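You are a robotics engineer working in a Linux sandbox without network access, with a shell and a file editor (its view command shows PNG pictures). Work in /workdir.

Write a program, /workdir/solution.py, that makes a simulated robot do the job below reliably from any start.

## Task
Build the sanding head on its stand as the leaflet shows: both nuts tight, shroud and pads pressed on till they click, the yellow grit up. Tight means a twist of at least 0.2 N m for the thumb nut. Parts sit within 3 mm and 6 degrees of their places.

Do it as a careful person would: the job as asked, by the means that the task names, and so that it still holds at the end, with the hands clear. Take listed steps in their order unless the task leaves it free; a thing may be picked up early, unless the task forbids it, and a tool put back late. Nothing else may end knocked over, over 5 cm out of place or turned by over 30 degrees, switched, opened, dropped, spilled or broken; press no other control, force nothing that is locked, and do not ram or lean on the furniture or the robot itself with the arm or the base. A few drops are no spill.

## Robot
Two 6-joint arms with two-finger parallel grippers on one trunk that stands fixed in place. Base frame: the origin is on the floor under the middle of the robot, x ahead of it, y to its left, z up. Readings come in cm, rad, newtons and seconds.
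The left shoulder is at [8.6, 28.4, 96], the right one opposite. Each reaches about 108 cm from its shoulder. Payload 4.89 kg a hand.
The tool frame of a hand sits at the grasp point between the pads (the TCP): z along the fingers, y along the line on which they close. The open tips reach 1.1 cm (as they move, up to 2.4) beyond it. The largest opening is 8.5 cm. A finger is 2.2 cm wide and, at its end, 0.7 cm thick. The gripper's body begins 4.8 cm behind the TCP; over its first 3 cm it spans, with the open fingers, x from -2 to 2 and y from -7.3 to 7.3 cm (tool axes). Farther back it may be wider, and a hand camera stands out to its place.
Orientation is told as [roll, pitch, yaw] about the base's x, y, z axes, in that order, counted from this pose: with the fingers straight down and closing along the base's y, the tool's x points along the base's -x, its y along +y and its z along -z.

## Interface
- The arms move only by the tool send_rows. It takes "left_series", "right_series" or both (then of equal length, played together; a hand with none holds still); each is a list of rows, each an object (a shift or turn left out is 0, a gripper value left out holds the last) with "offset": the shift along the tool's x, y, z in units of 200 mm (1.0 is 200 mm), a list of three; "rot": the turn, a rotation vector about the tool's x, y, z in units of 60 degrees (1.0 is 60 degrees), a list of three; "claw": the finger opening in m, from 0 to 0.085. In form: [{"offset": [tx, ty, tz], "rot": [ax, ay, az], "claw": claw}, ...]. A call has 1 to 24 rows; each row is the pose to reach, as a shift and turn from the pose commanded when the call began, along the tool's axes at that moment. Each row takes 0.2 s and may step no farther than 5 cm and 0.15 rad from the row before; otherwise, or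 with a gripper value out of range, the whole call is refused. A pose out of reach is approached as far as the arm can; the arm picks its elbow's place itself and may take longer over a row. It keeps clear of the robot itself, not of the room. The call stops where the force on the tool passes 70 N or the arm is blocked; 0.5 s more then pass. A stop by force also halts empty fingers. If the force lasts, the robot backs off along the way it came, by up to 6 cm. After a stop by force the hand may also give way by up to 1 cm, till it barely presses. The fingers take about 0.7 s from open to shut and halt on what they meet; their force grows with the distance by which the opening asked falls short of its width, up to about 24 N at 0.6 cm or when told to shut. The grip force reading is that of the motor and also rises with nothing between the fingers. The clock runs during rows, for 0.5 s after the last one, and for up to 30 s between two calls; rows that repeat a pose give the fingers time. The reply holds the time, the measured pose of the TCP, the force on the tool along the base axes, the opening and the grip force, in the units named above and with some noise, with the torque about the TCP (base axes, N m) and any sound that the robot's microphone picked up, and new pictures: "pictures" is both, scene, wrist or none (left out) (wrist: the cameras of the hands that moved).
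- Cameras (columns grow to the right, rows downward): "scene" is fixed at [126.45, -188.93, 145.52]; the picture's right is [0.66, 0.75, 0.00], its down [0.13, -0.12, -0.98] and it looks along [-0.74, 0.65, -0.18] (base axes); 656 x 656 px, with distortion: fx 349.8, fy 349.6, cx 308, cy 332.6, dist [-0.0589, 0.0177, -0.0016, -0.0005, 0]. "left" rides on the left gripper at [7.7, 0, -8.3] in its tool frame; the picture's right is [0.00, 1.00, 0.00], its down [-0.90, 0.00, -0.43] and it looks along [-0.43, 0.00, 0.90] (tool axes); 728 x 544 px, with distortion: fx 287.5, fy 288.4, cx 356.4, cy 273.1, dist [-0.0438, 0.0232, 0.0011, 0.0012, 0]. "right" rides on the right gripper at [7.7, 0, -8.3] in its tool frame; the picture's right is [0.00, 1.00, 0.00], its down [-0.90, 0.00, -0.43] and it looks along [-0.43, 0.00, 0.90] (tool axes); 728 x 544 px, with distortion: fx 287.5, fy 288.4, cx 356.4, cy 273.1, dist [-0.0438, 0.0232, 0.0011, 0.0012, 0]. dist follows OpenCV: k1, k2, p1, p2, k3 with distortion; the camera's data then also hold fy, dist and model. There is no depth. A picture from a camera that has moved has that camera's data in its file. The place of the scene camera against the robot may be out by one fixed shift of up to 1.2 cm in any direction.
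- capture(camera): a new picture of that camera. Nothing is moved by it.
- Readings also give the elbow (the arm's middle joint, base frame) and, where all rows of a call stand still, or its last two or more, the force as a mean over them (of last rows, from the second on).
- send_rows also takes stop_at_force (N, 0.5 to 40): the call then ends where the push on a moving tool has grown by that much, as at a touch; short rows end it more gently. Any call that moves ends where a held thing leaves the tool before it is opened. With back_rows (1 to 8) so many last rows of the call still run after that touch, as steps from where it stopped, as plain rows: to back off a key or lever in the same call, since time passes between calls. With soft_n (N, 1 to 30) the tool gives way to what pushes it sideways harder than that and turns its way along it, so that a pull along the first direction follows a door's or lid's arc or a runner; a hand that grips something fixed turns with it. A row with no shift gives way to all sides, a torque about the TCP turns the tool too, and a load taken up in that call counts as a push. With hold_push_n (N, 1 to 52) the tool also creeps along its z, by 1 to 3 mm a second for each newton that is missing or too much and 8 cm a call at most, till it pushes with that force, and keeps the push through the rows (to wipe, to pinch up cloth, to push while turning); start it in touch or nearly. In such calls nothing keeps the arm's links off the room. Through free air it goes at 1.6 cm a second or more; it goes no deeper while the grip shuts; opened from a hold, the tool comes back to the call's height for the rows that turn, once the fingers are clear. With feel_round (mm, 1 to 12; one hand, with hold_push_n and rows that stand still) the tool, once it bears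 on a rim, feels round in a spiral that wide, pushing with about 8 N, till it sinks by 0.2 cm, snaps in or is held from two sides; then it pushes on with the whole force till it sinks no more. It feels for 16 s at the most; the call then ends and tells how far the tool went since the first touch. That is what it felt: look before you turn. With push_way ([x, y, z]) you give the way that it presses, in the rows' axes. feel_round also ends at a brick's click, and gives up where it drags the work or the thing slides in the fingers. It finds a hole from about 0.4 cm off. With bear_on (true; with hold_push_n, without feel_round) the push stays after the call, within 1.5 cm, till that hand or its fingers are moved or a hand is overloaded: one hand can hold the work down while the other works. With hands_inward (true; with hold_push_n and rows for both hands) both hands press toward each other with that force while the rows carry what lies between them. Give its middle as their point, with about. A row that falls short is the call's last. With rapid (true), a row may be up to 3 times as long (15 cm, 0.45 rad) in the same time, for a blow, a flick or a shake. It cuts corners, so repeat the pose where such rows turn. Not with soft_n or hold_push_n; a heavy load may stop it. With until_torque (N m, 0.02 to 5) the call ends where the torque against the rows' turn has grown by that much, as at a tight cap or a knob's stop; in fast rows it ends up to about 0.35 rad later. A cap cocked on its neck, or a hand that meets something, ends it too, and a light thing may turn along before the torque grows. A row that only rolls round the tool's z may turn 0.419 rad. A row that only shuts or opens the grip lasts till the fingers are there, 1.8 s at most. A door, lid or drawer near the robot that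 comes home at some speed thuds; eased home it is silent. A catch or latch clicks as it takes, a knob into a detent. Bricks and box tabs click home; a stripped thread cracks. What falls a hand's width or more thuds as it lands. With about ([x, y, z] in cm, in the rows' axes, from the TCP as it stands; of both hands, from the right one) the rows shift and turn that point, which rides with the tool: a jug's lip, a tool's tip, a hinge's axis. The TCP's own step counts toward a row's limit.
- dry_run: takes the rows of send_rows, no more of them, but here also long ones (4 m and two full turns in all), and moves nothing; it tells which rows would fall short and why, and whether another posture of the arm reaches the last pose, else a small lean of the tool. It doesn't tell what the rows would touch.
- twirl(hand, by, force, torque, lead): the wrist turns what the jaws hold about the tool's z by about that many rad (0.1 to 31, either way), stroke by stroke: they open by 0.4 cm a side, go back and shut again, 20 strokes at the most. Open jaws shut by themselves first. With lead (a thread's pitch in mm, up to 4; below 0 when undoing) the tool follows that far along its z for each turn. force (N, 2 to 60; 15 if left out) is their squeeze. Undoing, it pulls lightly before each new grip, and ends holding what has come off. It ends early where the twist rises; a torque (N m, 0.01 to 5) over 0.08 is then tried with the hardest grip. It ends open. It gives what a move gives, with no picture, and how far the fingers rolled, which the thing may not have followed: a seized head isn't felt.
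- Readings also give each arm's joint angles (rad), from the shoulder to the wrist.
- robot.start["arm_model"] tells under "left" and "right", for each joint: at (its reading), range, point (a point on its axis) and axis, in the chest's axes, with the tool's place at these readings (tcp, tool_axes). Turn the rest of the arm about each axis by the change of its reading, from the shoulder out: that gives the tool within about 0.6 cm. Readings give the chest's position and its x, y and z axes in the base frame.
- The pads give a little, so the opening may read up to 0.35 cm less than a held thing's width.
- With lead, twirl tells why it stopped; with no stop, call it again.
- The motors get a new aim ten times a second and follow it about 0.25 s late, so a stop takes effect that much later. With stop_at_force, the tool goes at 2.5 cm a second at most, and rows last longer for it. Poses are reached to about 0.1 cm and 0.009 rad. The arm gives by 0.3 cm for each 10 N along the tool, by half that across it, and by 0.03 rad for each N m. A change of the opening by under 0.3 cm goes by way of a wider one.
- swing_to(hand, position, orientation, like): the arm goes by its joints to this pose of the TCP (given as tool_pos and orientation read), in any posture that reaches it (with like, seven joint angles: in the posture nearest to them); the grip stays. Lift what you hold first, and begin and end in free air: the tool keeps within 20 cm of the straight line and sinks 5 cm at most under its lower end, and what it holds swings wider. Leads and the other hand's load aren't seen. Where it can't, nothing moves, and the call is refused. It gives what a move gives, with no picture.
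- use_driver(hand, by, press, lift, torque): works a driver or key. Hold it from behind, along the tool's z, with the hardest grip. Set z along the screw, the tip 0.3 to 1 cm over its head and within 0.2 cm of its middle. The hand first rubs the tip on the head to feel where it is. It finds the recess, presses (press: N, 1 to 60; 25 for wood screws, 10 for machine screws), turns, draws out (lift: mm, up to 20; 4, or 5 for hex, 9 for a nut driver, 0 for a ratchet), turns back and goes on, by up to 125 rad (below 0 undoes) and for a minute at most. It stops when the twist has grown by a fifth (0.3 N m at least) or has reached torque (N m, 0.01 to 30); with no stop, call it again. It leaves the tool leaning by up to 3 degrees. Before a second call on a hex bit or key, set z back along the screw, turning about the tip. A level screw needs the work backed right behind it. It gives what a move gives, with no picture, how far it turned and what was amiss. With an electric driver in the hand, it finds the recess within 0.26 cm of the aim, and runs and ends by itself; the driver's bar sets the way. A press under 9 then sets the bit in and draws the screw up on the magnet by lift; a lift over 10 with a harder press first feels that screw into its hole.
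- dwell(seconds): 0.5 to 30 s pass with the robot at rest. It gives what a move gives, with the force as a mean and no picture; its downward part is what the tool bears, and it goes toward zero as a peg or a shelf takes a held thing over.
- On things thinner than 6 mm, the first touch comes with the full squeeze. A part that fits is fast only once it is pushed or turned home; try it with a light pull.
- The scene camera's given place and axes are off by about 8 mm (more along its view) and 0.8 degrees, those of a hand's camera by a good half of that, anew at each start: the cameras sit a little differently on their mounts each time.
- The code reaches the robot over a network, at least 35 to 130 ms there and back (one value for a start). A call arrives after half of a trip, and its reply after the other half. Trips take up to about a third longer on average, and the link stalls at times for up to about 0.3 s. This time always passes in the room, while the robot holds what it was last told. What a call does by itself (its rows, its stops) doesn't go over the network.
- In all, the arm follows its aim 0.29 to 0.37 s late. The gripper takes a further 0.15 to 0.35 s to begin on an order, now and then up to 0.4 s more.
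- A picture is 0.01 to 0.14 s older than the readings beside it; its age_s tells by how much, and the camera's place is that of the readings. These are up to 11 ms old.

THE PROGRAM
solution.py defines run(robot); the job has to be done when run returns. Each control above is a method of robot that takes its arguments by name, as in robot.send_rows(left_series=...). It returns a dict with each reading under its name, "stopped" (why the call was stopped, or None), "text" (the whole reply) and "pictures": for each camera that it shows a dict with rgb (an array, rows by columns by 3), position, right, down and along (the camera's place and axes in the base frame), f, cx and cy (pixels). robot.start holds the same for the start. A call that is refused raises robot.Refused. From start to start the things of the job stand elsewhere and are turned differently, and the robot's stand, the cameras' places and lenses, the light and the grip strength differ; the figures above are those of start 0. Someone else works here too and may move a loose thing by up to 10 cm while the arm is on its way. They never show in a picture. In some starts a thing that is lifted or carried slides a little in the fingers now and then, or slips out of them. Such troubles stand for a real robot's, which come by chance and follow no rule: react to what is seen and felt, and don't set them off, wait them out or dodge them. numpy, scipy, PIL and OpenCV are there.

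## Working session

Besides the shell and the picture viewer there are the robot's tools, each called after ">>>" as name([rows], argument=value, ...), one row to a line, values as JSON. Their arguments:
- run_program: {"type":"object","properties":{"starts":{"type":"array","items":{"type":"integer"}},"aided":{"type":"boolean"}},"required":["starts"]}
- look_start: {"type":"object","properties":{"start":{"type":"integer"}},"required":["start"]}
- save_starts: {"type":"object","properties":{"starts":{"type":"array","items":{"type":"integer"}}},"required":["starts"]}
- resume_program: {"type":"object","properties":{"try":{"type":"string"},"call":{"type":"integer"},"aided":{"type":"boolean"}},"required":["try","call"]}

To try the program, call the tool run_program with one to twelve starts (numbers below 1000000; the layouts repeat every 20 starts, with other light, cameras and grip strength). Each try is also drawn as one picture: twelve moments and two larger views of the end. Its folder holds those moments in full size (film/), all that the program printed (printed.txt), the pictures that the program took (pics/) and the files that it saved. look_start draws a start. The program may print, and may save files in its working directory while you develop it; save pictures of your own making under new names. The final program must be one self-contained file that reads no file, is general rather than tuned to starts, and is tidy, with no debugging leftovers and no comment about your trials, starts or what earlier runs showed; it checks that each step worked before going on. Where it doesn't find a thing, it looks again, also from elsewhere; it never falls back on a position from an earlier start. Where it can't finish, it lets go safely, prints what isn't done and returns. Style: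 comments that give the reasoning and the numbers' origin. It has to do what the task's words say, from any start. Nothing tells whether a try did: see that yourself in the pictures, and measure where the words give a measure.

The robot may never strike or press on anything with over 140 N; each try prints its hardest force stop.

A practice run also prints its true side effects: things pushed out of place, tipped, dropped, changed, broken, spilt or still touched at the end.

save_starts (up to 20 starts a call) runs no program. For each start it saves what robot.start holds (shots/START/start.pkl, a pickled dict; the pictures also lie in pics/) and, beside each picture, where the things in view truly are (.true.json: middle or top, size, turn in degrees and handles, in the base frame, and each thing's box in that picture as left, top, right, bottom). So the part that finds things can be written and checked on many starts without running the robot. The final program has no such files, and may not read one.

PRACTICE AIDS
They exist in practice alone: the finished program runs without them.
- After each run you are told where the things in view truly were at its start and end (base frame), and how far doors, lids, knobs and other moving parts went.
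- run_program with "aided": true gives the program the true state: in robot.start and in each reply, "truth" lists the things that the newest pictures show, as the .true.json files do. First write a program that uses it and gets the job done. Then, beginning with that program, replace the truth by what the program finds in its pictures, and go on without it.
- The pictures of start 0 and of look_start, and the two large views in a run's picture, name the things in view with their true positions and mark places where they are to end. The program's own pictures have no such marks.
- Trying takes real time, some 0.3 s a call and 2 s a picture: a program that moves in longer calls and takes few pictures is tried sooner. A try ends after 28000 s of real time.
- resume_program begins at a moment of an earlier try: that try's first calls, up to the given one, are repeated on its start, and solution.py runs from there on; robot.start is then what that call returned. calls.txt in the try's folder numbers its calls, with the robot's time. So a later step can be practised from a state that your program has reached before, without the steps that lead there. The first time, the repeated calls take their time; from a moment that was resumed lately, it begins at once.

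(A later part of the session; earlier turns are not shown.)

```bash
cd /workdir; ls; wc -l src/*.py dev/debug.py; cat build.sh; cat src/60_job.py
```

```text
__pycache__
build.sh
dev
pics
runs
shots
solution.py
src
start0
truth_tab.py
   141 src/10_geometry.py
   208 src/20_shapes.py
   414 src/30_vision.py
   141 src/35_bench.py
   274 src/40_arm.py
   163 src/50_grips.py
   488 src/60_job.py
    59 dev/debug.py
  1888 total
#!/bin/bash
# ./build.sh [debug]
cd /workdir; cat src/[0-9]*.py > solution.py; [ "$1" = debug ] && cat dev/debug.py >> solution.py; python3 -m py_compile solution.py && wc -l solution.py


# ----------------------------------------------------------------------------------------------
# The job
# ----------------------------------------------------------------------------------------------

# The leaflet's steps. `place` is the part's seat on its support. `entry` is how far above that it
# meets the pins, studs or spindle that it has to fit, and `rest` how high it stays when merely laid
# on. `finish` is what makes it fast.
Step = collections.namedtuple("Step", "shape support place entry rest finish")
STEPS = (Step(PLATE, STAND, (0, 0, 4.0), 1.0, 0, None),
         Step(BUFFER, PLATE, (STUD, 0, 1.2), 4.6, 0, None), Step(BUFFER, PLATE, (-STUD, 0, 1.2), 4.6, 0, None),
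         Step(MOTOR, PLATE, (0, 0, 1.6), 2.4, 0, None),
         Step(NUT, PLATE, (STUD, 0, 4.2), 1.6, 0.7, "tighten"), Step(NUT, PLATE, (-STUD, 0, 4.2), 1.6, 0.7, "tighten"),
         Step(FAN, MOTOR, (0, 0, 7.8), 2.05, 0, None),
         Step(SHROUD, MOTOR, (0, 0, 7.0), 0.8, 0.2, "press"),
         Step(BACKING, MOTOR, (0, 0, 9.8), 1.0, 0.1, "press"),
         Step(ABRASIVE, BACKING, (0, 0, 1.5), 0.1, 0, "press"))

GENTLE = 2.5  # N; the bare plate tips when a stud's end bears about 3 N
THREAD_PITCH = 0.125
TIGHT = 0.32  # N m; the 0.2 that is asked for, and a margin of several times the sensor's noise
# Where to try again when a part meets a rim: the holes have 0.05 to 0.1 cm of play all round.
PECKS = [np.zeros(3)] * 2 + [radius * np.array([np.cos(angle), np.sin(angle), 0])
                             for radius, count in ((0.09, 6), (0.18, 11)) for angle in np.arange(count) * 2 * np.pi / count]
# The calibrating views of the stand, in its axes: distance, the hand's heading, and its tilt (degrees).
STAND_VIEWS = ((24, 25, (22, 0, 0)), (24, 25, (0, 25, 0)), (20, 90, (0, 0, 0)), (24, 155, (0, -25, 0)), (24, 155, (22, 0, 0)))


class Stuck(Exception):
    """A step has failed too often."""


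class Job:
    def __init__(self, robot):
        self.robot, self.sounds = robot, []
        self.arms = [Arm(robot, hand, self.sounds) for hand in HANDS]
        self.bench = self.planner = None
        self.floor = 12.5  # how high over the bench unknown things may reach: the motor on the board
        self.focus = None  # where the trouble was, till it has been looked into
        self.shunned = []  # grips that have failed
        self.undone = [f"{verb} the {step.shape.name}" for step in STEPS for verb in ("fit", step.finish) if verb]

    @property
    def arm(self):
        return self.planner.active

    # -- Moving and looking ------------------------------------------------------------------------

    def go(self, arm, goal, opening=None):
        if arm is not self.arm:
            self.go(self.arm, self.arm.home)
            self.planner.active = arm
        arm.travel(goal, self.planner.room(arm, floor=self.floor), opening)

    def look_at(self, target, distance, eyes=(), arm=None, near=None):
        """A picture of the target from another side than those of `eyes`."""
        options = [(cost + 1.5 * (candidate is not (arm or self.arm)), candidate, tool) for candidate in self.arms
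                   for cost, tool in self.planner.vantage(candidate, target, distance,
                                                          candidate.commanded if near is None else near, eyes)[:4]]
        for _, candidate, tool in sorted(options, key=lambda option: option[0]):
            try:
                self.go(candidate, tool)
                return candidate.look()
            except NoPath:
                continue
        raise Trouble("no hand can get a view of the place")

    def locate_stand(self):
        """Find the stand in the first pictures, or else from higher up. Returns the views."""
        views = [View(arm.camera, self.robot.start["pictures"][arm.hand], arm.opening) for arm in self.arms]
        lookouts = [(arm, other, (x, y * side, 116)) for x, y in ((52, 22), (35, 35), (68, 22))
                    for arm, other, side in ((*self.arms, 1), (*self.arms[::-1], -1))]
        while not (stand := find_stand(views)):
            if not lookouts:
                raise Stuck("the stand isn't to be seen")
            arm, other, place = lookouts.pop(0)
            # Nothing is known of the bench yet, so the hand stays as high as it began.
            arm.travel(pose(FINGERS_DOWN, place), Room(arm.measured[2, 3] - 5, (), other.spine(other.commanded)))
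            views.append(arm.look())
        self.bench = Bench(stand)
        self.bench.leaflet = Thing(LEAFLET_ANYWHERE, stand.at @ shift(0, 16, -BOARD_THICKNESS) @ LEAFLET_LEAN)
        self.planner = Planner(self.bench, self.arms)
        return views

    def survey(self):
        """Look over the bench with both hands, calibrate their cameras on the stand, and find the parts."""
        far, close = self.locate_stand(), []
        frame, cameras = self.bench.stand.at, [arm.camera for arm in self.arms]
        for arm, side in zip(self.arms[::-1], (1, -1)):
            plan = [(far, (side * u, -3, 0), 37, 90, (12, 0, 0)) for u in (27, 8)]
            for views, target, distance, yaw, tilt in plan + [(close, (0, 0, 3), *view) for view in STAND_VIEWS[::-side]]:
                rotation = frame[:3, :3] @ turn(np.radians(tilt)) @ turn(UP * np.radians(yaw)) @ FINGERS_DOWN
                tool = arm.aimed(rotation, carry(frame, target), distance)
                if arm.kinematics.reaches(arm.kinematics.posture(tool)):
                    with contextlib.suppress(NoPath):
                        self.go(arm, tool)
                        views.append(arm.look())
        # The mounts' errors shift the stand by up to 20 pixels in the close views, so the far ones go first.
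        upright, views = (3, 3, 3, 1e-4, 1e-4, 0.5), far + close
        stand, = adjust([self.bench.stand], far, upright, COARSE, cameras=cameras)
        stand, = adjust([stand], views, upright, (14, 12, 10, 8, 6, 5, 4, 3, 3, 2, 2, 2), cameras=cameras)
        if agreement(stand, close) < LIKELY:
            raise Trouble("the views of the stand don't agree")
        shunned, self.bench = self.bench.leaflet, Bench(stand)
        self.planner.bench = self.bench
        self.bench.leaflet = self.bench.locate_leaflet(views) or shunned
        self.bench.take_stock(views)
        # The parts lie all over the pictures, and so pin down how the cameras are turned.
        parts = [part for part in self.bench.loose if part.quality > SURE]
        fits = adjust([stand, *parts], views, [upright] + [(1, 1, 1, 0.02, 0.02, 0.1)] * len(parts), (4, 3, 2, 2),
                      [self.bench.leaflet], cameras=cameras)
        for thing, fit in zip([stand, *parts], fits):
            thing.at = fit.at
        self.bench.board.at, self.bench.height = stand.at, stand.at[2, 3] - BOARD_THICKNESS
        if self.bench.missing():
            self.take_stock()
        self.floor = 2.5  # the low parts, should one have been moved

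    def take_stock(self, near=None):
        """Look afresh for what is missing: about the place `near`, then all over the bench, then more closely."""
        board, views = self.bench.board.at, []
        rounds = [[(carry(board, (u, 0, 0)), 35) for u in (-28, -10, 10, 28)],
                  [(carry(board, (u, v * np.sign(u + 1), 0)), 27) for u in (-30, -15, 0, 15, 30) for v in (-12, 12)]]
        for spots in ([[(near, 27)] * 2] if near is not None else []) + rounds:
            for spot, distance in spots:
                with contextlib.suppress(Trouble):
                    eyes = [view.at[:3, 3] for view in views] if spots[0][0] is near else []
                    views.append(self.look_at(spot, distance, eyes))
            if views:
                self.bench.take_stock(views)
            if not self.bench.missing():
                return

    # -- Taking and setting down -------------------------------------------------------------------

    def take(self, part, straight, places):
        """Look at the part closely, grip it and lift it. Tells whether there was a grip to be had."""
        shape, self.focus = part.shape, part.middle
        opening, back = HANDLING[shape].width + JAW_PLAY, shift(0, 0, -standoff(shape))
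        views = []
        for _ in range(5):
            choice = self.planner.best_grip(part, straight, places, self.shunned)
            if choice is None:
                return False
            arm, tool = choice
            distance, angle = gap_between(arm.commanded, tool @ back)
            if len(views) > 1 and arm is self.arm and distance < 1.2 and angle < 0.3:
                break
            if views:
                self.go(arm, tool @ back, opening)
                views.append(arm.look())
            else:
                eye = carry(tool @ back, arm.camera.mount[:3, 3])
                views.append(self.look_at(part.middle, 17 + shape.reach / 2, [eye], arm, tool))
            if not self.bench.confirm(part, views[-3:]):
                self.bench.loose.remove(part)
                raise Trouble(f"the {shape.name} isn't where it was")
        else:
            raise Trouble(f"the views of the {shape.name} don't agree")
        self.shunned.append(tool)
        self.close_in(tool, shape)
        arm.set_opening(0)
        if not self.grips(shape):
            width = arm.opening
            self.let_go(shape)
            raise Trouble(f"the fingers shut to {width:.1f} cm, not on the {shape.name}")
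        self.bench.loose.remove(part)
        arm.held = Thing(shape, inverse(arm.measured) @ part.at)
        arm.held.at[1, 3] -= carry(arm.held.at, UP * HANDLING[shape].band)[1]  # the pads have centred it
        if straight:
            self.see_hold(arm.look(), False)
        self.shunned.pop()
        self.lift()
        return True

    def close_in(self, tool, shape):
        """From the standoff, slide the open fingers over the part, in stages that let the arm's aim settle."""
        self.arm.line(tool @ shift(0, 0, -standoff(shape)), opening=HANDLING[shape].width + JAW_PLAY)
        for back, pace in ((1.5, 0.5), (0.5, 0.3), (0, 0.2)):
            stopped = self.arm.line(tool @ shift(0, 0, -back), pace, stop_at_force=4)
            if stopped and gap_between(self.arm.measured, tool)[0] > 0.3:
                self.arm.line(tool @ shift(0, 0, -standoff(shape)), 1.0)
                raise Trouble(f"a finger met something by the {shape.name}")

    def grips(self, shape):
        """The pads give by up to 0.35 cm."""
        return -0.45 < self.arm.opening - HANDLING[shape].width < 0.3

    def check_grip(self):
        if not self.grips(self.arm.held.shape):
            raise Trouble(f"the {self.arm.held.shape.name} has slipped out")

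    def see_hold(self, view, carried):
        """Find how the part sits in the fingers.

        One picture tells its distance only by its size, and poorly. So its depth between the
        fingers is kept as it was gripped, unless the picture shows that it has slid.
        """
        held, axes = self.arm.held, view.tool[:3, :3]
        guess = Thing(held.shape, view.tool @ held.at)
        spinning = 0.27 if held.shape is FAN else 0.1 if held.shape is MOTOR else 0
        fit = recognise(guess, [view], [], (0.4, 0.15, 0, 0, 0.05, spinning), (0.3, 0.1, 1e-3, 0.01, 0.02, 0.02), axes)
        if carried and (np.linalg.norm(fit.middle - guess.middle) > 0.1 or fit.quality < 0.8 * held.quality):
            slid = recognise(guess, [view], [], (1, 0.15, 1, 0, 0.4, spinning), (0.5, 0.1, 0.5, 0.01, 0.2, 0.02), axes)
            fit = slid if slid.quality > 0.95 * fit.quality else fit
        if fit.quality < 0.2:
            raise Trouble(f"the {held.shape.name} can't be made out in the fingers")
        held.at, held.quality = inverse(view.tool) @ fit.at, fit.quality

    def lift(self):
        """Raise the hand till what it holds is off whatever it sat on."""
        arm, room = self.arm, self.planner.room(self.arm)
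        points = carry(arm.commanded @ arm.held.at, arm.held.shape.skin)
        rise = next((rise for rise in range(3, 9) if room.distance(points + UP * rise).min() > 1.2), 9)
        postures = arm.kinematics.posture(moved(arm.commanded, UP * rise))
        goal = arm.kinematics.tool_pose(arm.raised(postures, 0))
        stopped = arm.line(goal, 0.5, stop_at_force=14)  # well over the heaviest part's 5.3 N
        self.check_grip()
        if stopped:
            raise Trouble(f"the {arm.held.shape.name} is caught")

    def let_go(self, shape):
        self.arm.held = None
        self.arm.set_opening(HANDLING[shape].width + JAW_PLAY)
        self.arm.line(self.arm.commanded @ shift(0, 0, -standoff(shape)), 1.5)

    def set_down(self):
        """Stand the held part on a free place of the board, and look where it has come to rest."""
        arm, held = self.arm, self.arm.held
        cost, tool = self.planner.best_place(arm, held, self.planner.rests(Thing(held.shape, arm.commanded @ held.at)))
        if cost == np.inf:
            raise Trouble(f"there is no room to set the {held.shape.name} down")
        self.go(arm, moved(tool, UP * 3))
        self.check_grip()
        for height, pace in ((0.8, 0.4), (-1, 0.1)):
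            if arm.line(moved(tool, UP * height), pace, stop_at_force=GENTLE):
                break
        part = Thing(held.shape, tool @ held.at)
        self.let_go(held.shape)
        self.bench.loose.append(part)
        self.focus = part.middle
        if not self.bench.confirm(part, [self.look_at(part.middle, 20)]):
            self.bench.loose.remove(part)
            self.take_stock(self.focus)

    def stage(self, part):
        if not self.take(part, False, self.planner.rests(part)):
            raise Trouble(f"no hand can get at the {part.shape.name}")
        self.set_down()

    def draw_near(self):
        """Fetch parts that only a slanting hand can reach, while the head isn't yet in the forearm's way."""
        for part in list(self.bench.loose):
            tools = grips_of(part, True)[0] @ shift(0, 0, -standoff(part.shape))
            if lean(part.at) < 0.6 and not any(arm.kinematics.reaches(arm.kinematics.posture(tools)).any()
                                               for arm in self.arms):
                self.stage(part)

    # -- Fitting -----------------------------------------------------------------------------------

    def seat(self, step):
        support, = (thing for thing in self.bench.head if thing.shape is step.support)
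        return support.at @ shift(*step.place)

    def hover(self, step):
        """How far above its seat the part is clear of all that it has to go over."""
        seat = self.seat(step)[:3, 3]
        points = np.vstack([carry(thing.at, thing.shape.skin) for thing in self.bench.head]) - seat
        return points[np.hypot(*points[:, :2].T) < step.shape.reach + 1, 2].max() + 1.3

    def seats(self, step):
        """The poses in which the part is on its seat, in the planner's form."""
        def places(held):
            seat = moved(self.seat(step), UP * step.rest)
            yaws = np.arange(24) * np.pi / 12 if step.shape.round else (0, np.pi)
            poses = np.array([seat @ spin(yaw) for yaw in yaws])
            # The camera should look past the motor at a nut's stud, not through it.
            eyes = (poses @ inverse(held.at) @ shift(8, 0, 0))[:, :2, 3] - self.bench.stand.at[:2, 3]
            costs = 0.2 * np.maximum(14 - np.linalg.norm(eyes, axis=1), 0) * (step.shape is NUT)
            return poses, costs, self.hover(step) + 1, (0,)
        return places

    def fit(self, step):
        """Fetch the step's part, put it on its seat, let go, and see that it sits there."""
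        for _ in range(4):
            if not any(part.shape is step.shape for part in self.bench.loose):
                self.take_stock()
            parts = [part for part in self.bench.loose if part.shape is step.shape]
            if not parts:
                raise Trouble(f"no {step.shape.name} is to be found")
            parts.sort(key=lambda part: lean(part.at) + 0.01 * np.linalg.norm(part.middle - self.seat(step)[:3, 3]))
            if any(self.take(part, True, self.seats(step)) for part in parts):
                break
            self.stage(parts[0])
        else:
            raise Trouble(f"the {step.shape.name} can't be gripped straight")
        self.sounds.clear()
        self.insert(step, self.line_up(step))
        placed = self.arm.measured @ self.arm.held.at
        self.let_go(step.shape)
        seat = self.seat(step)
        part = Thing(step.shape, moved(seat @ spin(heading(placed) - heading(seat)), UP * step.rest))
        self.inspect(step, part, step.rest)
        self.bench.fitted.append(part)

    def line_up(self, step):
        """Bring the part over its seat, and measure both in one picture. Returns the tool's pose for the seat."""
        arm = self.arm
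        for looks in range(4):
            cost, tool = self.planner.best_place(arm, arm.held, self.seats(step))
            if cost == np.inf:
                raise Trouble(f"the {step.shape.name} can't be fitted as it is held")
            above = moved(tool, UP * (self.hover(step) - step.rest))
            distance, angle = gap_between(arm.commanded, above)
            if looks and distance < 0.6 and angle < 0.08:
                return moved(tool, -UP * step.rest)
            self.go(arm, above)
            self.focus = self.seat(step)[:3, 3]
            self.check_grip()
            view = arm.look()
            self.see_hold(view, True)
            if not self.bench.measure_head([view], [Thing(step.shape, view.tool @ arm.held.at)]):
                raise Trouble("the stand isn't where it was")
        raise Trouble(f"the {step.shape.name} keeps shifting in the fingers")

    def insert(self, step, tool):
        """Lower the part lightly. Where it meets a rim, lift it and try a little to the side."""
        arm = self.arm

        def height():
            return arm.measured[2, 3] - tool[2, 3]

        for peck in PECKS:
            aim = moved(tool, peck)
            arm.line(moved(aim, UP * height()))
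            # Short rows at the entry, since a stop takes effect 0.3 s late.
            for level, pace in ((step.entry + 0.9, 0.35), (step.entry + 0.3, 0.2), (step.entry - 0.45, 0.07)):
                if level < height() - 0.1 and arm.line(moved(aim, UP * level), pace, stop_at_force=GENTLE):
                    break
            self.check_grip()
            if height() < max(step.entry - 0.25, step.rest + 0.35):
                break
            arm.line(moved(arm.commanded, UP * 0.4))
        else:
            arm.line(moved(tool, UP * self.hover(step)), 1.0)
            raise Trouble(f"the {step.shape.name} doesn't go on")
        # Further down it may rub. The hand then yields to the side, by the arm's 0.015 cm for each newton.
        for _ in range(6):
            if height() < step.rest + 0.1 or not arm.line(moved(aim, UP * (step.rest - 0.05)), 0.15, stop_at_force=GENTLE + 1):
                break
            aim[:2, 3] = arm.measured[:2, 3] + 0.015 * np.clip(arm.rest()[:2], -4, 4)
        self.check_grip()

    def inspect(self, step, part, rest):
        """See from two sides that the part is on its seat, at most `rest` above it, and measure the head anew."""
        self.focus = part.middle
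        views = [self.arm.look()]
        views.append(self.look_at(part.middle, 15 + part.shape.reach, [views[0].at[:3, 3]]))
        if not self.bench.measure_head(views, [] if part in self.bench.fitted else [part]):
            raise Trouble("the stand isn't where it was")
        others, seat = self.bench.things(but=part), self.seat(step)
        fit = recognise(part, views, others, (0.2, 0.2, 0.7, 0, 0, 0.27 * (part.shape is FAN)), (0.2, 0.2, 1, 1e-4, 1e-4, 0.05))
        aside, above = np.linalg.norm((fit.at - seat)[:2, 3]), (fit.at - seat)[2, 3]
        askew = 0 if part.shape.round else abs(np.sin(heading(fit.at) - heading(seat)))
        if fit.quality > LIKELY and aside < 0.22 and -0.25 < above < rest + 0.22 and askew < 0.06:
            part.at = moved(fit.at, UP * (min(max(above, 0), rest) - above))
            return
        if part in self.bench.fitted:
            raise Trouble(f"the {part.shape.name} stands {above:.2f} cm high and {aside:.2f} cm aside")
        fit = recognise(part, views, others)
        if fit.quality > LIKELY:
            self.bench.loose.append(fit)
        raise Trouble(f"the {part.shape.name} isn't on its seat")

    def grip_in_place(self, part, twists=(0,)):
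        """The arm and the tool pose for a straight grip on a fitted part."""
        choice = self.planner.best_grip(part, True, lambda held: ([part.at], np.zeros(1), standoff(part.shape), twists))
        if choice is None:
            raise Trouble(f"no hand can get at the {part.shape.name}")
        return choice

    def tighten(self, step):
        """Run the nut down in quarter turns, and then twist it up while reading the torque."""
        nut = self.bench.fitted[-1]
        arm, tool = self.grip_in_place(nut, (0, -TWIST, TWIST))
        self.go(arm, tool @ shift(0, 0, -standoff(NUT)), HANDLING[NUT].width + JAW_PLAY)
        self.close_in(tool, NUT)
        lowest = tool[2, 3] - (nut.at - self.seat(step))[2, 3]
        advance, opening, angle = THREAD_PITCH * TWIST / np.pi, HANDLING[NUT].width + 0.8, 0.0
        for _ in range(40):  # the thread takes about 23 strokes
            back = [tool @ spin(turned) for turned in np.linspace(angle, -TWIST, 6)]
            arm.send(back[:1] + back + back[-1:], [opening] * 7 + [0])
            if not self.grips(NUT):
                self.let_go(NUT)
                raise Trouble("the fingers have missed the nut")
            tool[:2, 3] += 0.008 * np.clip(arm.read("force")[:2], -5, 5)  # towards the stud's axis
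            rows = [moved(tool, -UP * advance * part) @ spin(TWIST * (2 * part - 1)) for part in np.linspace(0, 1, 9)]
            seated = arm.send(rows, until_torque=0.15)
            tool[2, 3] = max(tool[2, 3] - advance, lowest)
            torque = 0
            while (angle := turn_vector(inverse(tool) @ arm.commanded)[2]) < TWIST - 0.05 and seated and torque < TIGHT:
                arm.send([arm.commanded @ spin(0.04)] * 2)
                torque = arm.read("wrist_torque")[2]
            if torque >= TIGHT:
                break
        self.let_go(NUT)
        if torque < TIGHT:
            raise Trouble("the nut turns without getting tight")
        self.inspect(step, nut, 0)
        print(f"nut twisted to {torque:.2f} N m")

    def clicked(self):
        heard = " ".join(self.sounds)
        return heard.rfind("snap") > heard.rfind("pop")

    def press(self, step):
        """Push the part home with the fingertips, harder each time, till it clicks."""
        part = self.bench.fitted[-1]
        if not self.clicked():
            arm, tool = self.grip_in_place(part)
            opening = 5.0 if part.shape is SHROUD else 2.0  # on the shroud's rim, or near a pad's middle
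            tool[2, 3] = part.at[2, 3] + part.shape.height + tip_reach(opening)
            self.go(arm, moved(tool, UP * 3), opening)
            for force in (12, 20, 30):
                arm.line(moved(tool, UP * 0.4), 0.5)
                arm.line(moved(tool, -UP * 1.6), 0.08, stop_at_force=force)
                if self.clicked():
                    break
            arm.line(moved(tool, UP * 6), 1.0)
            if not self.clicked():
                raise Trouble(f"the {part.shape.name} doesn't click")
            self.inspect(step, part, 0)
        part.at[2, 3] = self.seat(step)[2, 3]

    # -- Seeing it through -------------------------------------------------------------------------

    def recover(self):
        """Get the hand free and empty, and look afresh where the trouble was."""
        arm = self.arm
        if arm.held and not self.grips(arm.held.shape):
            self.focus = np.r_[arm.measured[:2, 3], self.bench.height]
            arm.held = None
        if arm.held:
            self.lift()
            self.set_down()
        else:
            self.take_stock(self.focus)

    def persist(self, action, *arguments):
        """Try an action up to six times."""
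        for attempt in range(6):
            try:
                if attempt and self.planner:
                    self.recover()
                return action(*arguments)
            except (Trouble, self.robot.Refused) as trouble:
                print(f"trouble: {trouble}")
        raise Stuck("it has failed six times")

    def build(self):
        self.persist(self.survey)
        with contextlib.suppress(Stuck):
            self.persist(self.draw_near)
        for step in STEPS:
            for action in (self.fit, step.finish and getattr(self, step.finish)):
                if action:
                    self.persist(action, step)
                    print("done:", self.undone.pop(0))

    def withdraw(self):
        """Put down what is still held, and take the hands away."""
        if self.planner:
            with contextlib.suppress(Trouble, self.robot.Refused):
                if self.arm.held:
                    self.set_down()
            with contextlib.suppress(Trouble, self.robot.Refused):
                self.go(self.arm, self.arm.home)


def run(robot):
    job = Job(robot)
    try:
        job.build()
    except Stuck as reason:
        print(f"Giving up: {reason}. Not done: {', '.join(job.undone)}.")
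    finally:
        job.withdraw()
```

```bash
cd /workdir; cat src/40_arm.py; cat src/50_grips.py
```

```text
# ----------------------------------------------------------------------------------------------
# The arms: kinematics, clearance, paths
# ----------------------------------------------------------------------------------------------

SIGHT = unit([-0.2, 0, 1])  # in the tool's axes: through the middle of the picture's part above the fingers


class Trouble(Exception):
    """A move or a step didn't work out; the caller looks again and retries."""


class NoPath(Trouble):
    """A move couldn't be planned; nothing has moved."""


class Kinematics:
    """Closed-form kinematics of one arm in the posture it starts in (elbow up, wrist forward).

    A posture is (swing of the base, reach and height of the wrist, pitch, side lean, roll).
    Straight lines between two postures stay within reach and within the roll joint's range.
    """

    def __init__(self, model, chest):
        points, axes = np.array(model["point"]), np.array(model["axis"])
        side = axes[1]
        flat = points - np.outer(points @ side, side)
        self.base = chest + points[0]
        self.upper, self.fore = np.linalg.norm(flat[3] - flat[1]), np.linalg.norm(flat[4] - flat[3])
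        self.offset = (points[5] - points[0]) @ side
        self.wrist = abs((points[6] - points[5]) @ axes[5])
        self.tool = abs((np.array(model["tcp"]) - points[5]) @ axes[6])
        self.roll_limit = model["range"][6][1] - 0.08
        # The arm's model holds to 0.6 cm, and a straight elbow follows rows badly.
        self.stretch_limit = self.upper + self.fore - 0.7

    def posture(self, tools):
        tools = np.asarray(tools)
        along = tools[..., :3, 2]
        centre = tools[..., :3, 3] - self.tool * along - self.base
        radius = np.maximum(np.hypot(centre[..., 0], centre[..., 1]), abs(self.offset) + 1)
        swing = np.arctan2(centre[..., 1], centre[..., 0]) - np.arcsin(self.offset / radius)
        ahead, side = self._axes(swing)
        pitch = np.arctan2((along * ahead).sum(-1), -along[..., 2])
        link = np.cos(pitch)[..., None] * ahead + np.sin(pitch)[..., None] * UP
        wrist = centre - self.wrist * link
        x = tools[..., :3, 0]
        roll = np.arctan2((x * np.cross(along, link)).sum(-1), -(x * link).sum(-1))
        return np.stack([swing, (wrist * ahead).sum(-1), wrist[..., 2], pitch,
                         np.arcsin(np.clip((along * side).sum(-1), -1, 1)), roll], -1)

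    @staticmethod
    def _axes(swing):
        zero = np.zeros_like(swing)
        return np.stack([np.cos(swing), np.sin(swing), zero], -1), np.stack([-np.sin(swing), np.cos(swing), zero], -1)

    def _chain(self, postures):
        swing, reach, height, pitch, side_lean, roll = (postures[..., i, None] for i in range(6))
        ahead, side = self._axes(swing[..., 0])
        link = np.cos(pitch) * ahead + np.sin(pitch) * UP
        along = np.cos(side_lean) * np.cross(side, link) + np.sin(side_lean) * side
        x = -np.cos(roll) * link + np.sin(roll) * np.cross(along, link)
        return ahead, side, link, along, x, self.base + reach * ahead + height * UP

    def tool_pose(self, postures):
        _, side, link, along, x, wrist = self._chain(postures)
        tools = np.zeros(postures.shape[:-1] + (4, 4))
        tools[..., :3, 0], tools[..., :3, 1], tools[..., :3, 2], tools[..., 3, 3] = x, np.cross(along, x), along, 1
        tools[..., :3, 3] = wrist + self.offset * side + self.wrist * link + self.tool * along
        return tools

    def links(self, postures):
        """Points along the forearm and the wrist housings, which are 4 cm in radius."""
        ahead, side, link, along, _, wrist = self._chain(postures)
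        stretch = self.stretch(postures)[..., None]
        rise = np.arctan2(postures[..., 2:3], postures[..., 1:2]) + np.arccos(np.clip(
            (self.upper ** 2 + stretch ** 2 - self.fore ** 2) / (2 * self.upper * stretch), -1, 1))
        elbow = self.base + self.upper * (np.cos(rise) * ahead + np.sin(rise) * UP)
        inner = wrist + self.offset * side
        centre = inner + self.wrist * link
        stretches = ((elbow, wrist, 10), (wrist - 0.2 * self.offset * side, inner, 5),
                     (inner - 2 * link, centre, 4), (centre - 2 * along, centre + 8 * along, 4))
        return np.stack([a + (b - a) * t for a, b, n in stretches for t in np.linspace(0, 1, n)], -2)

    @staticmethod
    def stretch(postures):
        return np.hypot(postures[..., 1], postures[..., 2])

    def reaches(self, postures):
        """The limits on pitch, lean and reach keep the hand off the forearm and the trunk."""
        return ((self.stretch(postures) < self.stretch_limit) & (postures[..., 1] > 17)
                & (postures[..., 3] > -0.9) & (postures[..., 3] < 1.3) & (np.abs(postures[..., 4]) < 1.05)
                & (np.abs(postures[..., 5]) < self.roll_limit))


class Room:
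    """What a hand has to keep clear of: the bench, the things on it and the other arm."""

    LINK_RADIUS = 4.6

    def __init__(self, bench_height=-np.inf, things=(), other_arm=None):
        self.bench_height, self.things, self.other_arm = bench_height, things, other_arm

    def distance(self, points, within=4.0):
        """Distance from each point to the nearest thing, capped at `within`."""
        flat = points.reshape(-1, 3)
        result = np.minimum(flat[:, 2] - self.bench_height, within)
        for thing in self.things:
            offset = flat - thing.middle
            near = np.einsum("ij,ij->i", offset, offset) < (thing.shape.reach + within) ** 2
            if near.any():
                result[near] = np.minimum(result[near], thing.distance(flat[near]))
        return result.reshape(points.shape[:-1])

    def body_clearance(self, tools, body):
        """Least clearance, for each tool pose, of points that ride with the tool."""
        return self.distance(body @ tools[:, :3, :3].transpose(0, 2, 1) + tools[:, None, :3, 3]).min(1)

    def link_clearance(self, kinematics, postures):
        links = kinematics.links(postures)
        room = self.distance(links, 4 + self.LINK_RADIUS).min(1) - self.LINK_RADIUS
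        hand = np.concatenate([links, kinematics.tool_pose(postures)[:, None, :3, 3]], 1)
        # Hands with their cameras are up to 10 cm in radius; 19 cm between the arms' lines leaves room.
        arms = np.linalg.norm(hand[:, :, None] - self.other_arm, axis=-1).min((1, 2)) - 19
        return np.minimum(room, arms)


class Arm:
    """One arm. Beside the measured pose it keeps the commanded one, from which rows count."""

    def __init__(self, robot, hand, sounds):
        self.robot, self.hand, self.reading = robot, hand, robot.start
        self.kinematics = Kinematics(robot.start["arm_model"][hand], np.array(robot.start["chest position"]))
        self.commanded = self.measured
        self.sounds = sounds
        self.held = None  # a Thing whose pose is in the tool frame
        self.camera = Camera(robot.start["pictures"][hand], self.measured)
        self.home = pose(FINGERS_DOWN, (38, 52 if hand == "left" else -52, 108))  # out of the other arm's way

    def read(self, name):
        return np.array(self.reading[f"{self.hand}_{name}"], float)

    @property
    def measured(self):
        return pose(Rotation.from_euler("xyz", self.read("orientation")).as_matrix() @ FINGERS_DOWN,
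                    self.read("tool_pos"))

    @property
    def opening(self):
        return float(self.read("finger_gap"))

    @property
    def posture(self):
        return self.kinematics.posture(self.commanded)

    def spine(self, tool):
        return np.vstack([self.kinematics.links(self.kinematics.posture(tool)), tool[:3, 3]])

    def body(self, opening=None):
        """Surface points of the hand and of what it holds, in the tool frame."""
        points = hand_at(self.opening if opening is None else opening).skin
        return np.vstack([points, carry(self.held.at, self.held.shape.skin)]) if self.held else points

    def send(self, tools, openings=None, **options):
        """One call of send_rows through these tool poses. Returns why it stopped, or None."""
        rows = []
        for i, tool in enumerate(tools):
            step = inverse(self.commanded) @ tool
            rows.append({"offset": (step[:3, 3] / 20).tolist(), "rot": (turn_vector(step) / (np.pi / 3)).tolist()})
            if openings is not None:
                rows[-1]["claw"] = float(np.clip(np.broadcast_to(openings, len(tools))[i], 0, 8.5)) / 100
        self.reading = self.robot.send_rows(**{f"{self.hand}_series": rows}, **options)
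        if self.reading.get("heard"):
            self.sounds.append(str(self.reading["heard"]))
        # The joints stick up to 0.1 cm off their aim, and more after a long move. Counting the next
        # rows from near the measured pose takes most of that out without chasing its scatter.
        self.commanded = between(tools[-1], self.measured, 1 if self.reading["stopped"] else 0.7)
        return self.reading["stopped"]

    def follow(self, tools, opening=None, **options):
        for first in range(0, len(tools), 24):
            stopped = self.send(tools[first:first + 24], opening, **options)
            if stopped:
                return stopped
        return None

    def line(self, goal, step=4.0, opening=None, **options):
        """A straight move at `step` cm a row."""
        start = self.commanded
        distance, angle = gap_between(start, goal)
        count = max(1, int(np.ceil(max(distance / step, angle / 0.13))))
        return self.follow([between(start, goal, (i + 1) / count) for i in range(count)], opening, **options)

    def set_opening(self, opening):
        self.send([self.commanded], opening)

    def rest(self):
        """Stand still for a moment. Returns the mean force on the tool."""
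        self.send([self.commanded] * 3)
        return self.read("mean force")

    def aimed(self, rotation, target, distance):
        """The tool pose, so turned, that has the target in full view at that distance from the camera."""
        return pose(rotation, target - rotation @ (self.camera.mount[:3, 3] + distance * SIGHT))

    def look(self):
        return View(self.camera, self.robot.capture(camera=self.hand)["pictures"][self.hand], self.opening)

    def rows_between(self, a, b):
        """Postures from a to b in steps that keep within a row's limits of 5 cm and 0.15 rad."""
        parts = np.linspace(0, 1, 9)[:, None]
        tools = self.kinematics.tool_pose(a + parts * (b - a))
        distance = np.linalg.norm(np.diff(tools[:, :3, 3], axis=0), axis=1).max()
        cosine = (np.einsum("nij,nij->n", tools[1:, :3, :3], tools[:-1, :3, :3]).min() - 1) / 2
        count = max(1, int(np.ceil(8 * max(distance / 4.6, np.arccos(min(cosine, 1)) / 0.135))))
        return a + np.linspace(0, 1, count + 1)[1:, None] * (b - a)

    def clearance(self, room, postures, body):
        tools = self.kinematics.tool_pose(postures)
        return np.minimum(room.body_clearance(tools, body), room.link_clearance(self.kinematics, postures))

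    def raised(self, posture, rise):
        """The posture `rise` higher, drawn in where the arm would otherwise be too short."""
        result = posture + [0, 0, rise, 0, 0, 0]
        limit = self.kinematics.stretch_limit - 0.3
        result[1] = min(result[1], np.sqrt(max(limit ** 2 - result[2] ** 2, 400)))
        return result

    def plan(self, goal, room, body, margin=1.8):
        """Corners of the shortest clear path among a family of lifts and detours, or None.

        The margin covers the corners that the lagging arm cuts. A path may be as near to
        things as its own ends are.
        """
        start, end = self.posture, self.kinematics.posture(goal)
        ends = self.clearance(room, np.array([start, end]), body)
        paths = [[start, end]]
        for rise in (3, 6, 10, 15, 21):
            up, over = self.raised(start, rise), self.raised(end, rise)
            top = max(start[2], end[2]) + rise - 3
            level = [self.raised(p, top - p[2]) for p in (start, end)]
            paths += [[start, up, end], [start, over, end], [start, up, over, end], [start, *level, end]]
            near = (level[0] + level[1]) / 2
            near[1] = min(start[1], end[1], 60) - 15
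            turned = [np.r_[level[i][:3], level[1 - i][3:]] for i in (0, 1)]
            paths += [[start, level[0], near, level[1], end], [start, level[0], turned[0], level[1], end],
                      [start, level[0], turned[1], level[1], end]]
        paths = [[b for a, b in zip([None] + path, path) if a is None or np.abs(a - b).max() > 1e-6] for path in paths]
        legs = [[self.rows_between(a, b) for a, b in zip(path, path[1:])] or [end[None]] for path in paths]
        for index in np.argsort([sum(len(leg) + 1 for leg in path) for path in legs], kind="stable"):
            rows = np.vstack([start] + legs[index])
            probes = np.vstack([rows[1:], (rows[1:] + rows[:-1]) / 2])
            needed = np.full(len(probes), margin)
            for posture, room_there in zip((start, end), ends):
                away = np.linalg.norm(self.kinematics.tool_pose(probes)[:, :3, 3]
                                      - self.kinematics.tool_pose(posture)[:3, 3], axis=1)
                needed = np.minimum(needed, room_there - 0.1 + 0.25 * away)
            if (self.clearance(room, probes, body) >= needed).all():
                return legs[index]
        return None

    def travel(self, goal, room, opening=None):
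        """Go to the goal by a clear path and come to rest there."""
        body = self.body() if opening is None else np.vstack([self.body(), self.body(opening)])
        legs = self.plan(goal, room, body)
        if legs is None:
            raise NoPath(f"no clear path for the {self.hand} hand")
        # Each leg's last row is repeated, so that the arm catches up before it turns off or takes a picture.
        rows = np.vstack([np.vstack([leg, leg[-1]]) for leg in legs])
        stopped = self.follow(list(self.kinematics.tool_pose(rows)), opening)
        distance, angle = gap_between(self.measured, goal)
        if stopped or distance > 1 or angle > 0.06:
            raise Trouble(f"the {self.hand} hand didn't arrive: {stopped or 'it fell short'}")


# ----------------------------------------------------------------------------------------------
# Choosing a hand, a grip and a place
# ----------------------------------------------------------------------------------------------

# Each part's width between the pads, the height of the middle of the faces that they grip, and the
# height of the fingertips in a straight grip. The tips are as low as the part's seat lets them be.
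Handling = collections.namedtuple("Handling", "width band tips")
HANDLING = {PLATE: Handling(5.0, 0.6, 0.25), BUFFER: Handling(2.2, 1.1, 0.6), MOTOR: Handling(5.8, 5.3, 4.6),
            NUT: Handling(2.55, 1.05, 0.55), FAN: Handling(4.5, 0.65, 0.2), SHROUD: Handling(5.95, 1.3, 0.7),
            BACKING: Handling(5.8, 0.75, 0.25), ABRASIVE: Handling(5.8, 0.5, 0.1)}
JAW_PLAY = 1.5  # the jaws open this much wider than the part
TWIST = np.pi / 4  # how far the hand swings to either side when it turns a nut


def standoff(shape):
    """From this far back along the fingers, their tips are well above the part."""
    return max(4.5, shape.height - HANDLING[shape].tips + 1.5)


def grips_of(part, straight):
    """Tool poses that grip the part, and what each costs.

    A straight grip has the fingers along the part's axis. The others are pitched about the line
    between the pads, to reach a part that lies on its side or far away.
    """
    width, band, tips = HANDLING[part.shape]
    frame, axis = part.at[:3, :3], part.at[:3, 2]
    if part.shape.round:  # begin with the pads level
        frame = turn_onto(UP, axis) @ turn(UP * np.arctan2(axis[1], axis[0]) * (lean(part.at) > 0.15))
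    yaws = np.arange(24) * np.pi / 12 if part.shape.round or part.shape is MOTOR else (0, np.pi)
    pitches = [0] if straight else np.radians(np.arange(-180, 180, 10))
    depths = (band - tips, band - tips - 0.2) if straight else (1.2, 0.8, 0.4)
    tools, costs = [], []
    for yaw, pitch, depth in itertools.product(yaws, pitches, depths):
        rotation = frame @ turn(UP * yaw) @ turn([0, pitch, 0]) @ FINGERS_DOWN
        # Pads on a slope would push the part away as they close.
        if rotation[2, 2] < -0.5 and (straight or abs(rotation[2, 1]) < 0.3):
            tools.append(pose(rotation, carry(part.at, UP * band) + rotation[:, 2] * (depth - tip_reach(width))))
            # With the motor's ears across the pads, the camera looks down through one of their holes.
            costs.append(2 * (depths[0] - depth) + (0.5 * abs(np.sin(yaw)) if part.shape is MOTOR else 0))
    return np.reshape(tools, (-1, 4, 4)), np.array(costs)


class Planner:
    """Rates tool poses by reach and clearance, and picks the best."""

    def __init__(self, bench, arms):
        self.bench, self.arms = bench, arms
        self.active = arms[0]  # the arm at work; it goes home before the other one begins

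    def room(self, arm, but=None, floor=0.0):
        """What the arm has to keep clear of; `floor` raises the bench, for loose parts that may have been moved."""
        other, = (other for other in self.arms if other is not arm)
        return Room(self.bench.height + floor, [self.bench.board, *self.bench.things(but)],
                    other.spine(other.home if other is self.active else other.commanded))

    def appraise(self, arm, tools, shape, but=None, back=4.0, twists=(0,)):
        """The cost of gripping or letting go at each of the poses; infinite where it can't be done."""
        width = HANDLING[shape].width
        stations = [spin(twist) for twist in twists] + [shift(0, 0, -way) for way in (back / 3, 2 * back / 3, back)]
        postures = arm.kinematics.posture(tools[:, None] @ stations)
        costs = np.where(arm.kinematics.reaches(postures).all(1), 0.0, np.inf)
        costs += (np.arccos(np.clip(-tools[:, 2, 2], -1, 1)) + 0.06 * np.abs(postures[:, 0, 5]) ** 2
                  + 0.08 * np.maximum(arm.kinematics.stretch(postures[:, -1]) - arm.kinematics.stretch_limit + 8, 0))
        room, opened = self.room(arm, but), hand_at(width + JAW_PLAY).skin
        body = np.vstack([opened, hand_at(width).skin[hand_at(width).skin[:, 2] > -2]])
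        # The bench and the head are known to 0.1 cm, and the fingertips have to come that near. The
        # other things are known less well, and any room to spare is welcome.
        head = [thing for thing in self.bench.head if thing is not but]
        close = Room(self.bench.height, [Thing(BOARD_WITH_MARGIN, self.bench.board.at), *head])
        loose = Room(things=[thing for thing in self.bench.things(but) if thing not in head])
        for i, station in enumerate(stations):
            live = np.flatnonzero(costs < np.inf)
            if len(live):
                near, spare = (space.body_clearance(tools[live] @ station, body) for space in (close, loose))
                clear = (near > 0.05) & (spare > 0.3) & (room.link_clearance(arm.kinematics, postures[live, i]) > 0.5)
                if but and i == 0:
                    clear &= Room(things=[but]).body_clearance(tools[live], opened) > 0.1
                costs[live] += np.where(clear, np.maximum(1.5 - spare, 0) / len(stations) * 2, np.inf)
        return costs

    def best_place(self, arm, held, places, but=None, roll=None):
        """The cost and the tool pose of the best of the places for a part that is held like this."""
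        poses, costs, back, twists = places(held)
        tools = np.array(poses) @ inverse(held.at)
        postures = arm.kinematics.posture(tools)
        costs = costs + 0.15 * np.abs(postures[:, 5] - (arm.posture[5] if roll is None else roll))
        order = np.argsort(np.where(arm.kinematics.reaches(postures) & (tools[:, 2, 2] < -0.4), costs, np.inf))[:48]
        costs = costs[order] + self.appraise(arm, tools[order], held.shape, but, back, twists)
        return costs.min(), tools[order[costs.argmin()]]

    def best_grip(self, part, straight, places, shunned=()):
        """The arm and the tool pose with which to take the part to one of the places, or None."""
        tools, grip_costs = grips_of(part, straight)
        best, least = None, np.inf
        for arm in self.arms if len(tools) else ():
            costs = grip_costs + self.appraise(arm, tools, part.shape, part, standoff(part.shape))
            for i in np.flatnonzero(costs < np.inf):
                costs[i] += sum(1.5 * max(1 - np.arccos(min(abs(tools[i, :3, 1] @ failed[:3, 1]), 1)), 0)
                                for failed in shunned if gap_between(failed, tools[i])[0] < 3)
                costs[i] += 0.15 * gap_between(arm.commanded, tools[i])[1] if arm is self.active else 0.8
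            for i in np.argsort(costs)[:25]:
                if costs[i] < least:
                    held = Thing(part.shape, inverse(tools[i]) @ part.at)
                    cost = costs[i] + self.best_place(arm, held, places, part, arm.kinematics.posture(tools[i])[5])[0]
                    if cost < least:
                        best, least = (arm, tools[i]), cost
        return best

    def rests(self, part):
        """Free places on the board to set the part down, as a function of how it is held.

        It is to stand upright. One that is upside down may be left on its side, or leaning so far
        that it falls the right way up.
        """
        grid = np.array([(u, v, 0.5) for u in range(-25, 26, 2) for v in range(-9, 10, 2)])
        spots = carry(self.bench.board.at, grid)
        others = Room(things=self.bench.things(but=part))
        free = np.minimum(others.distance(spots, 14), min(part.shape.reach, 5) + 5) - 0.02 * np.linalg.norm(spots[:, :2], axis=1)
        chosen = []
        for i in np.argsort(-free):
            if len(chosen) < 4 and all(np.linalg.norm(grid[i] - grid[j]) > 7 for j in chosen):
                chosen.append(i)
        tilts = {0: 0, np.pi: 0} if part.shape.either_way else {0: 0}
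        if lean(part.at) > 1.9 and not part.shape.either_way:
            tilts.update({1.1: 3, -1.1: 3, np.pi / 2: 4, -np.pi / 2: 4})

        def places(held):
            poses, costs = [], []
            for (tilt, cost), yaw, i in itertools.product(tilts.items(), np.arange(12) * np.pi / 6, chosen):
                # The line between the pads stays level.
                line = held.at[1, :3] * [1, 1, 0]
                rotation = turn(UP * yaw) @ turn(unit(line) * tilt)
                points = (held.shape.skin - held.shape.middle) @ rotation.T
                middle = np.r_[spots[i, :2], self.bench.board.at[2, 3] - points[:, 2].min()]
                if others.distance(points[::3] + middle).min() > 1:
                    poses.append(pose(rotation, middle - rotation @ held.shape.middle))
                    costs.append(cost + 0.3 * (free[chosen[0]] - free[i]))
            return poses or [np.eye(4)], np.array(costs or [np.inf]), 4.0, (0,)
        return places

    def vantage(self, arm, target, distance, near, eyes):
        """Clear tool poses from which the arm's camera sees the target, with their costs, the best first.

        They should be close to the pose `near`, and see the target from other sides than `eyes` did.
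        """
        tilts = [np.eye(3)] + [turn(tilt * np.array([np.cos(way), np.sin(way), 0]))
                               for tilt in (0.3, 0.6, 0.9) for way in np.arange(8) * np.pi / 4]
        rotations = [tilt @ turn(UP * yaw) @ FINGERS_DOWN for tilt in tilts for yaw in np.arange(12) * np.pi / 6]
        tools = np.array([arm.aimed(rotation, target, distance) for rotation in rotations])
        postures, room = arm.kinematics.posture(tools), self.room(arm, floor=3)
        sights = tools[:, :3, :3] @ SIGHT
        costs = (0.4 * np.abs(postures - arm.kinematics.posture(near))[:, 3:].sum(1) + 2 * (1 + sights[:, 2])
                 + sum(4 * np.maximum(0.5 - np.arccos(np.clip(sights @ unit(target - eye), -1, 1)), 0) for eye in eyes))
        # The line of sight mustn't pass through anything but what lies at the target.
        lines = target - sights[:, None] * np.arange(4, distance)[:, None]
        around = Room(things=[thing for thing in room.things if thing.distance(target[None])[0] > 0.5])
        costs += 3 * (around.distance(lines).min(1) < 0.8)
        order = [i for i in np.argsort(costs) if arm.kinematics.reaches(postures[i])][:60]
        clear = arm.clearance(room, postures[order], arm.body()) > 2 if order else []
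        return [(costs[i], tools[i]) for i, free in zip(order, clear) if free]
```

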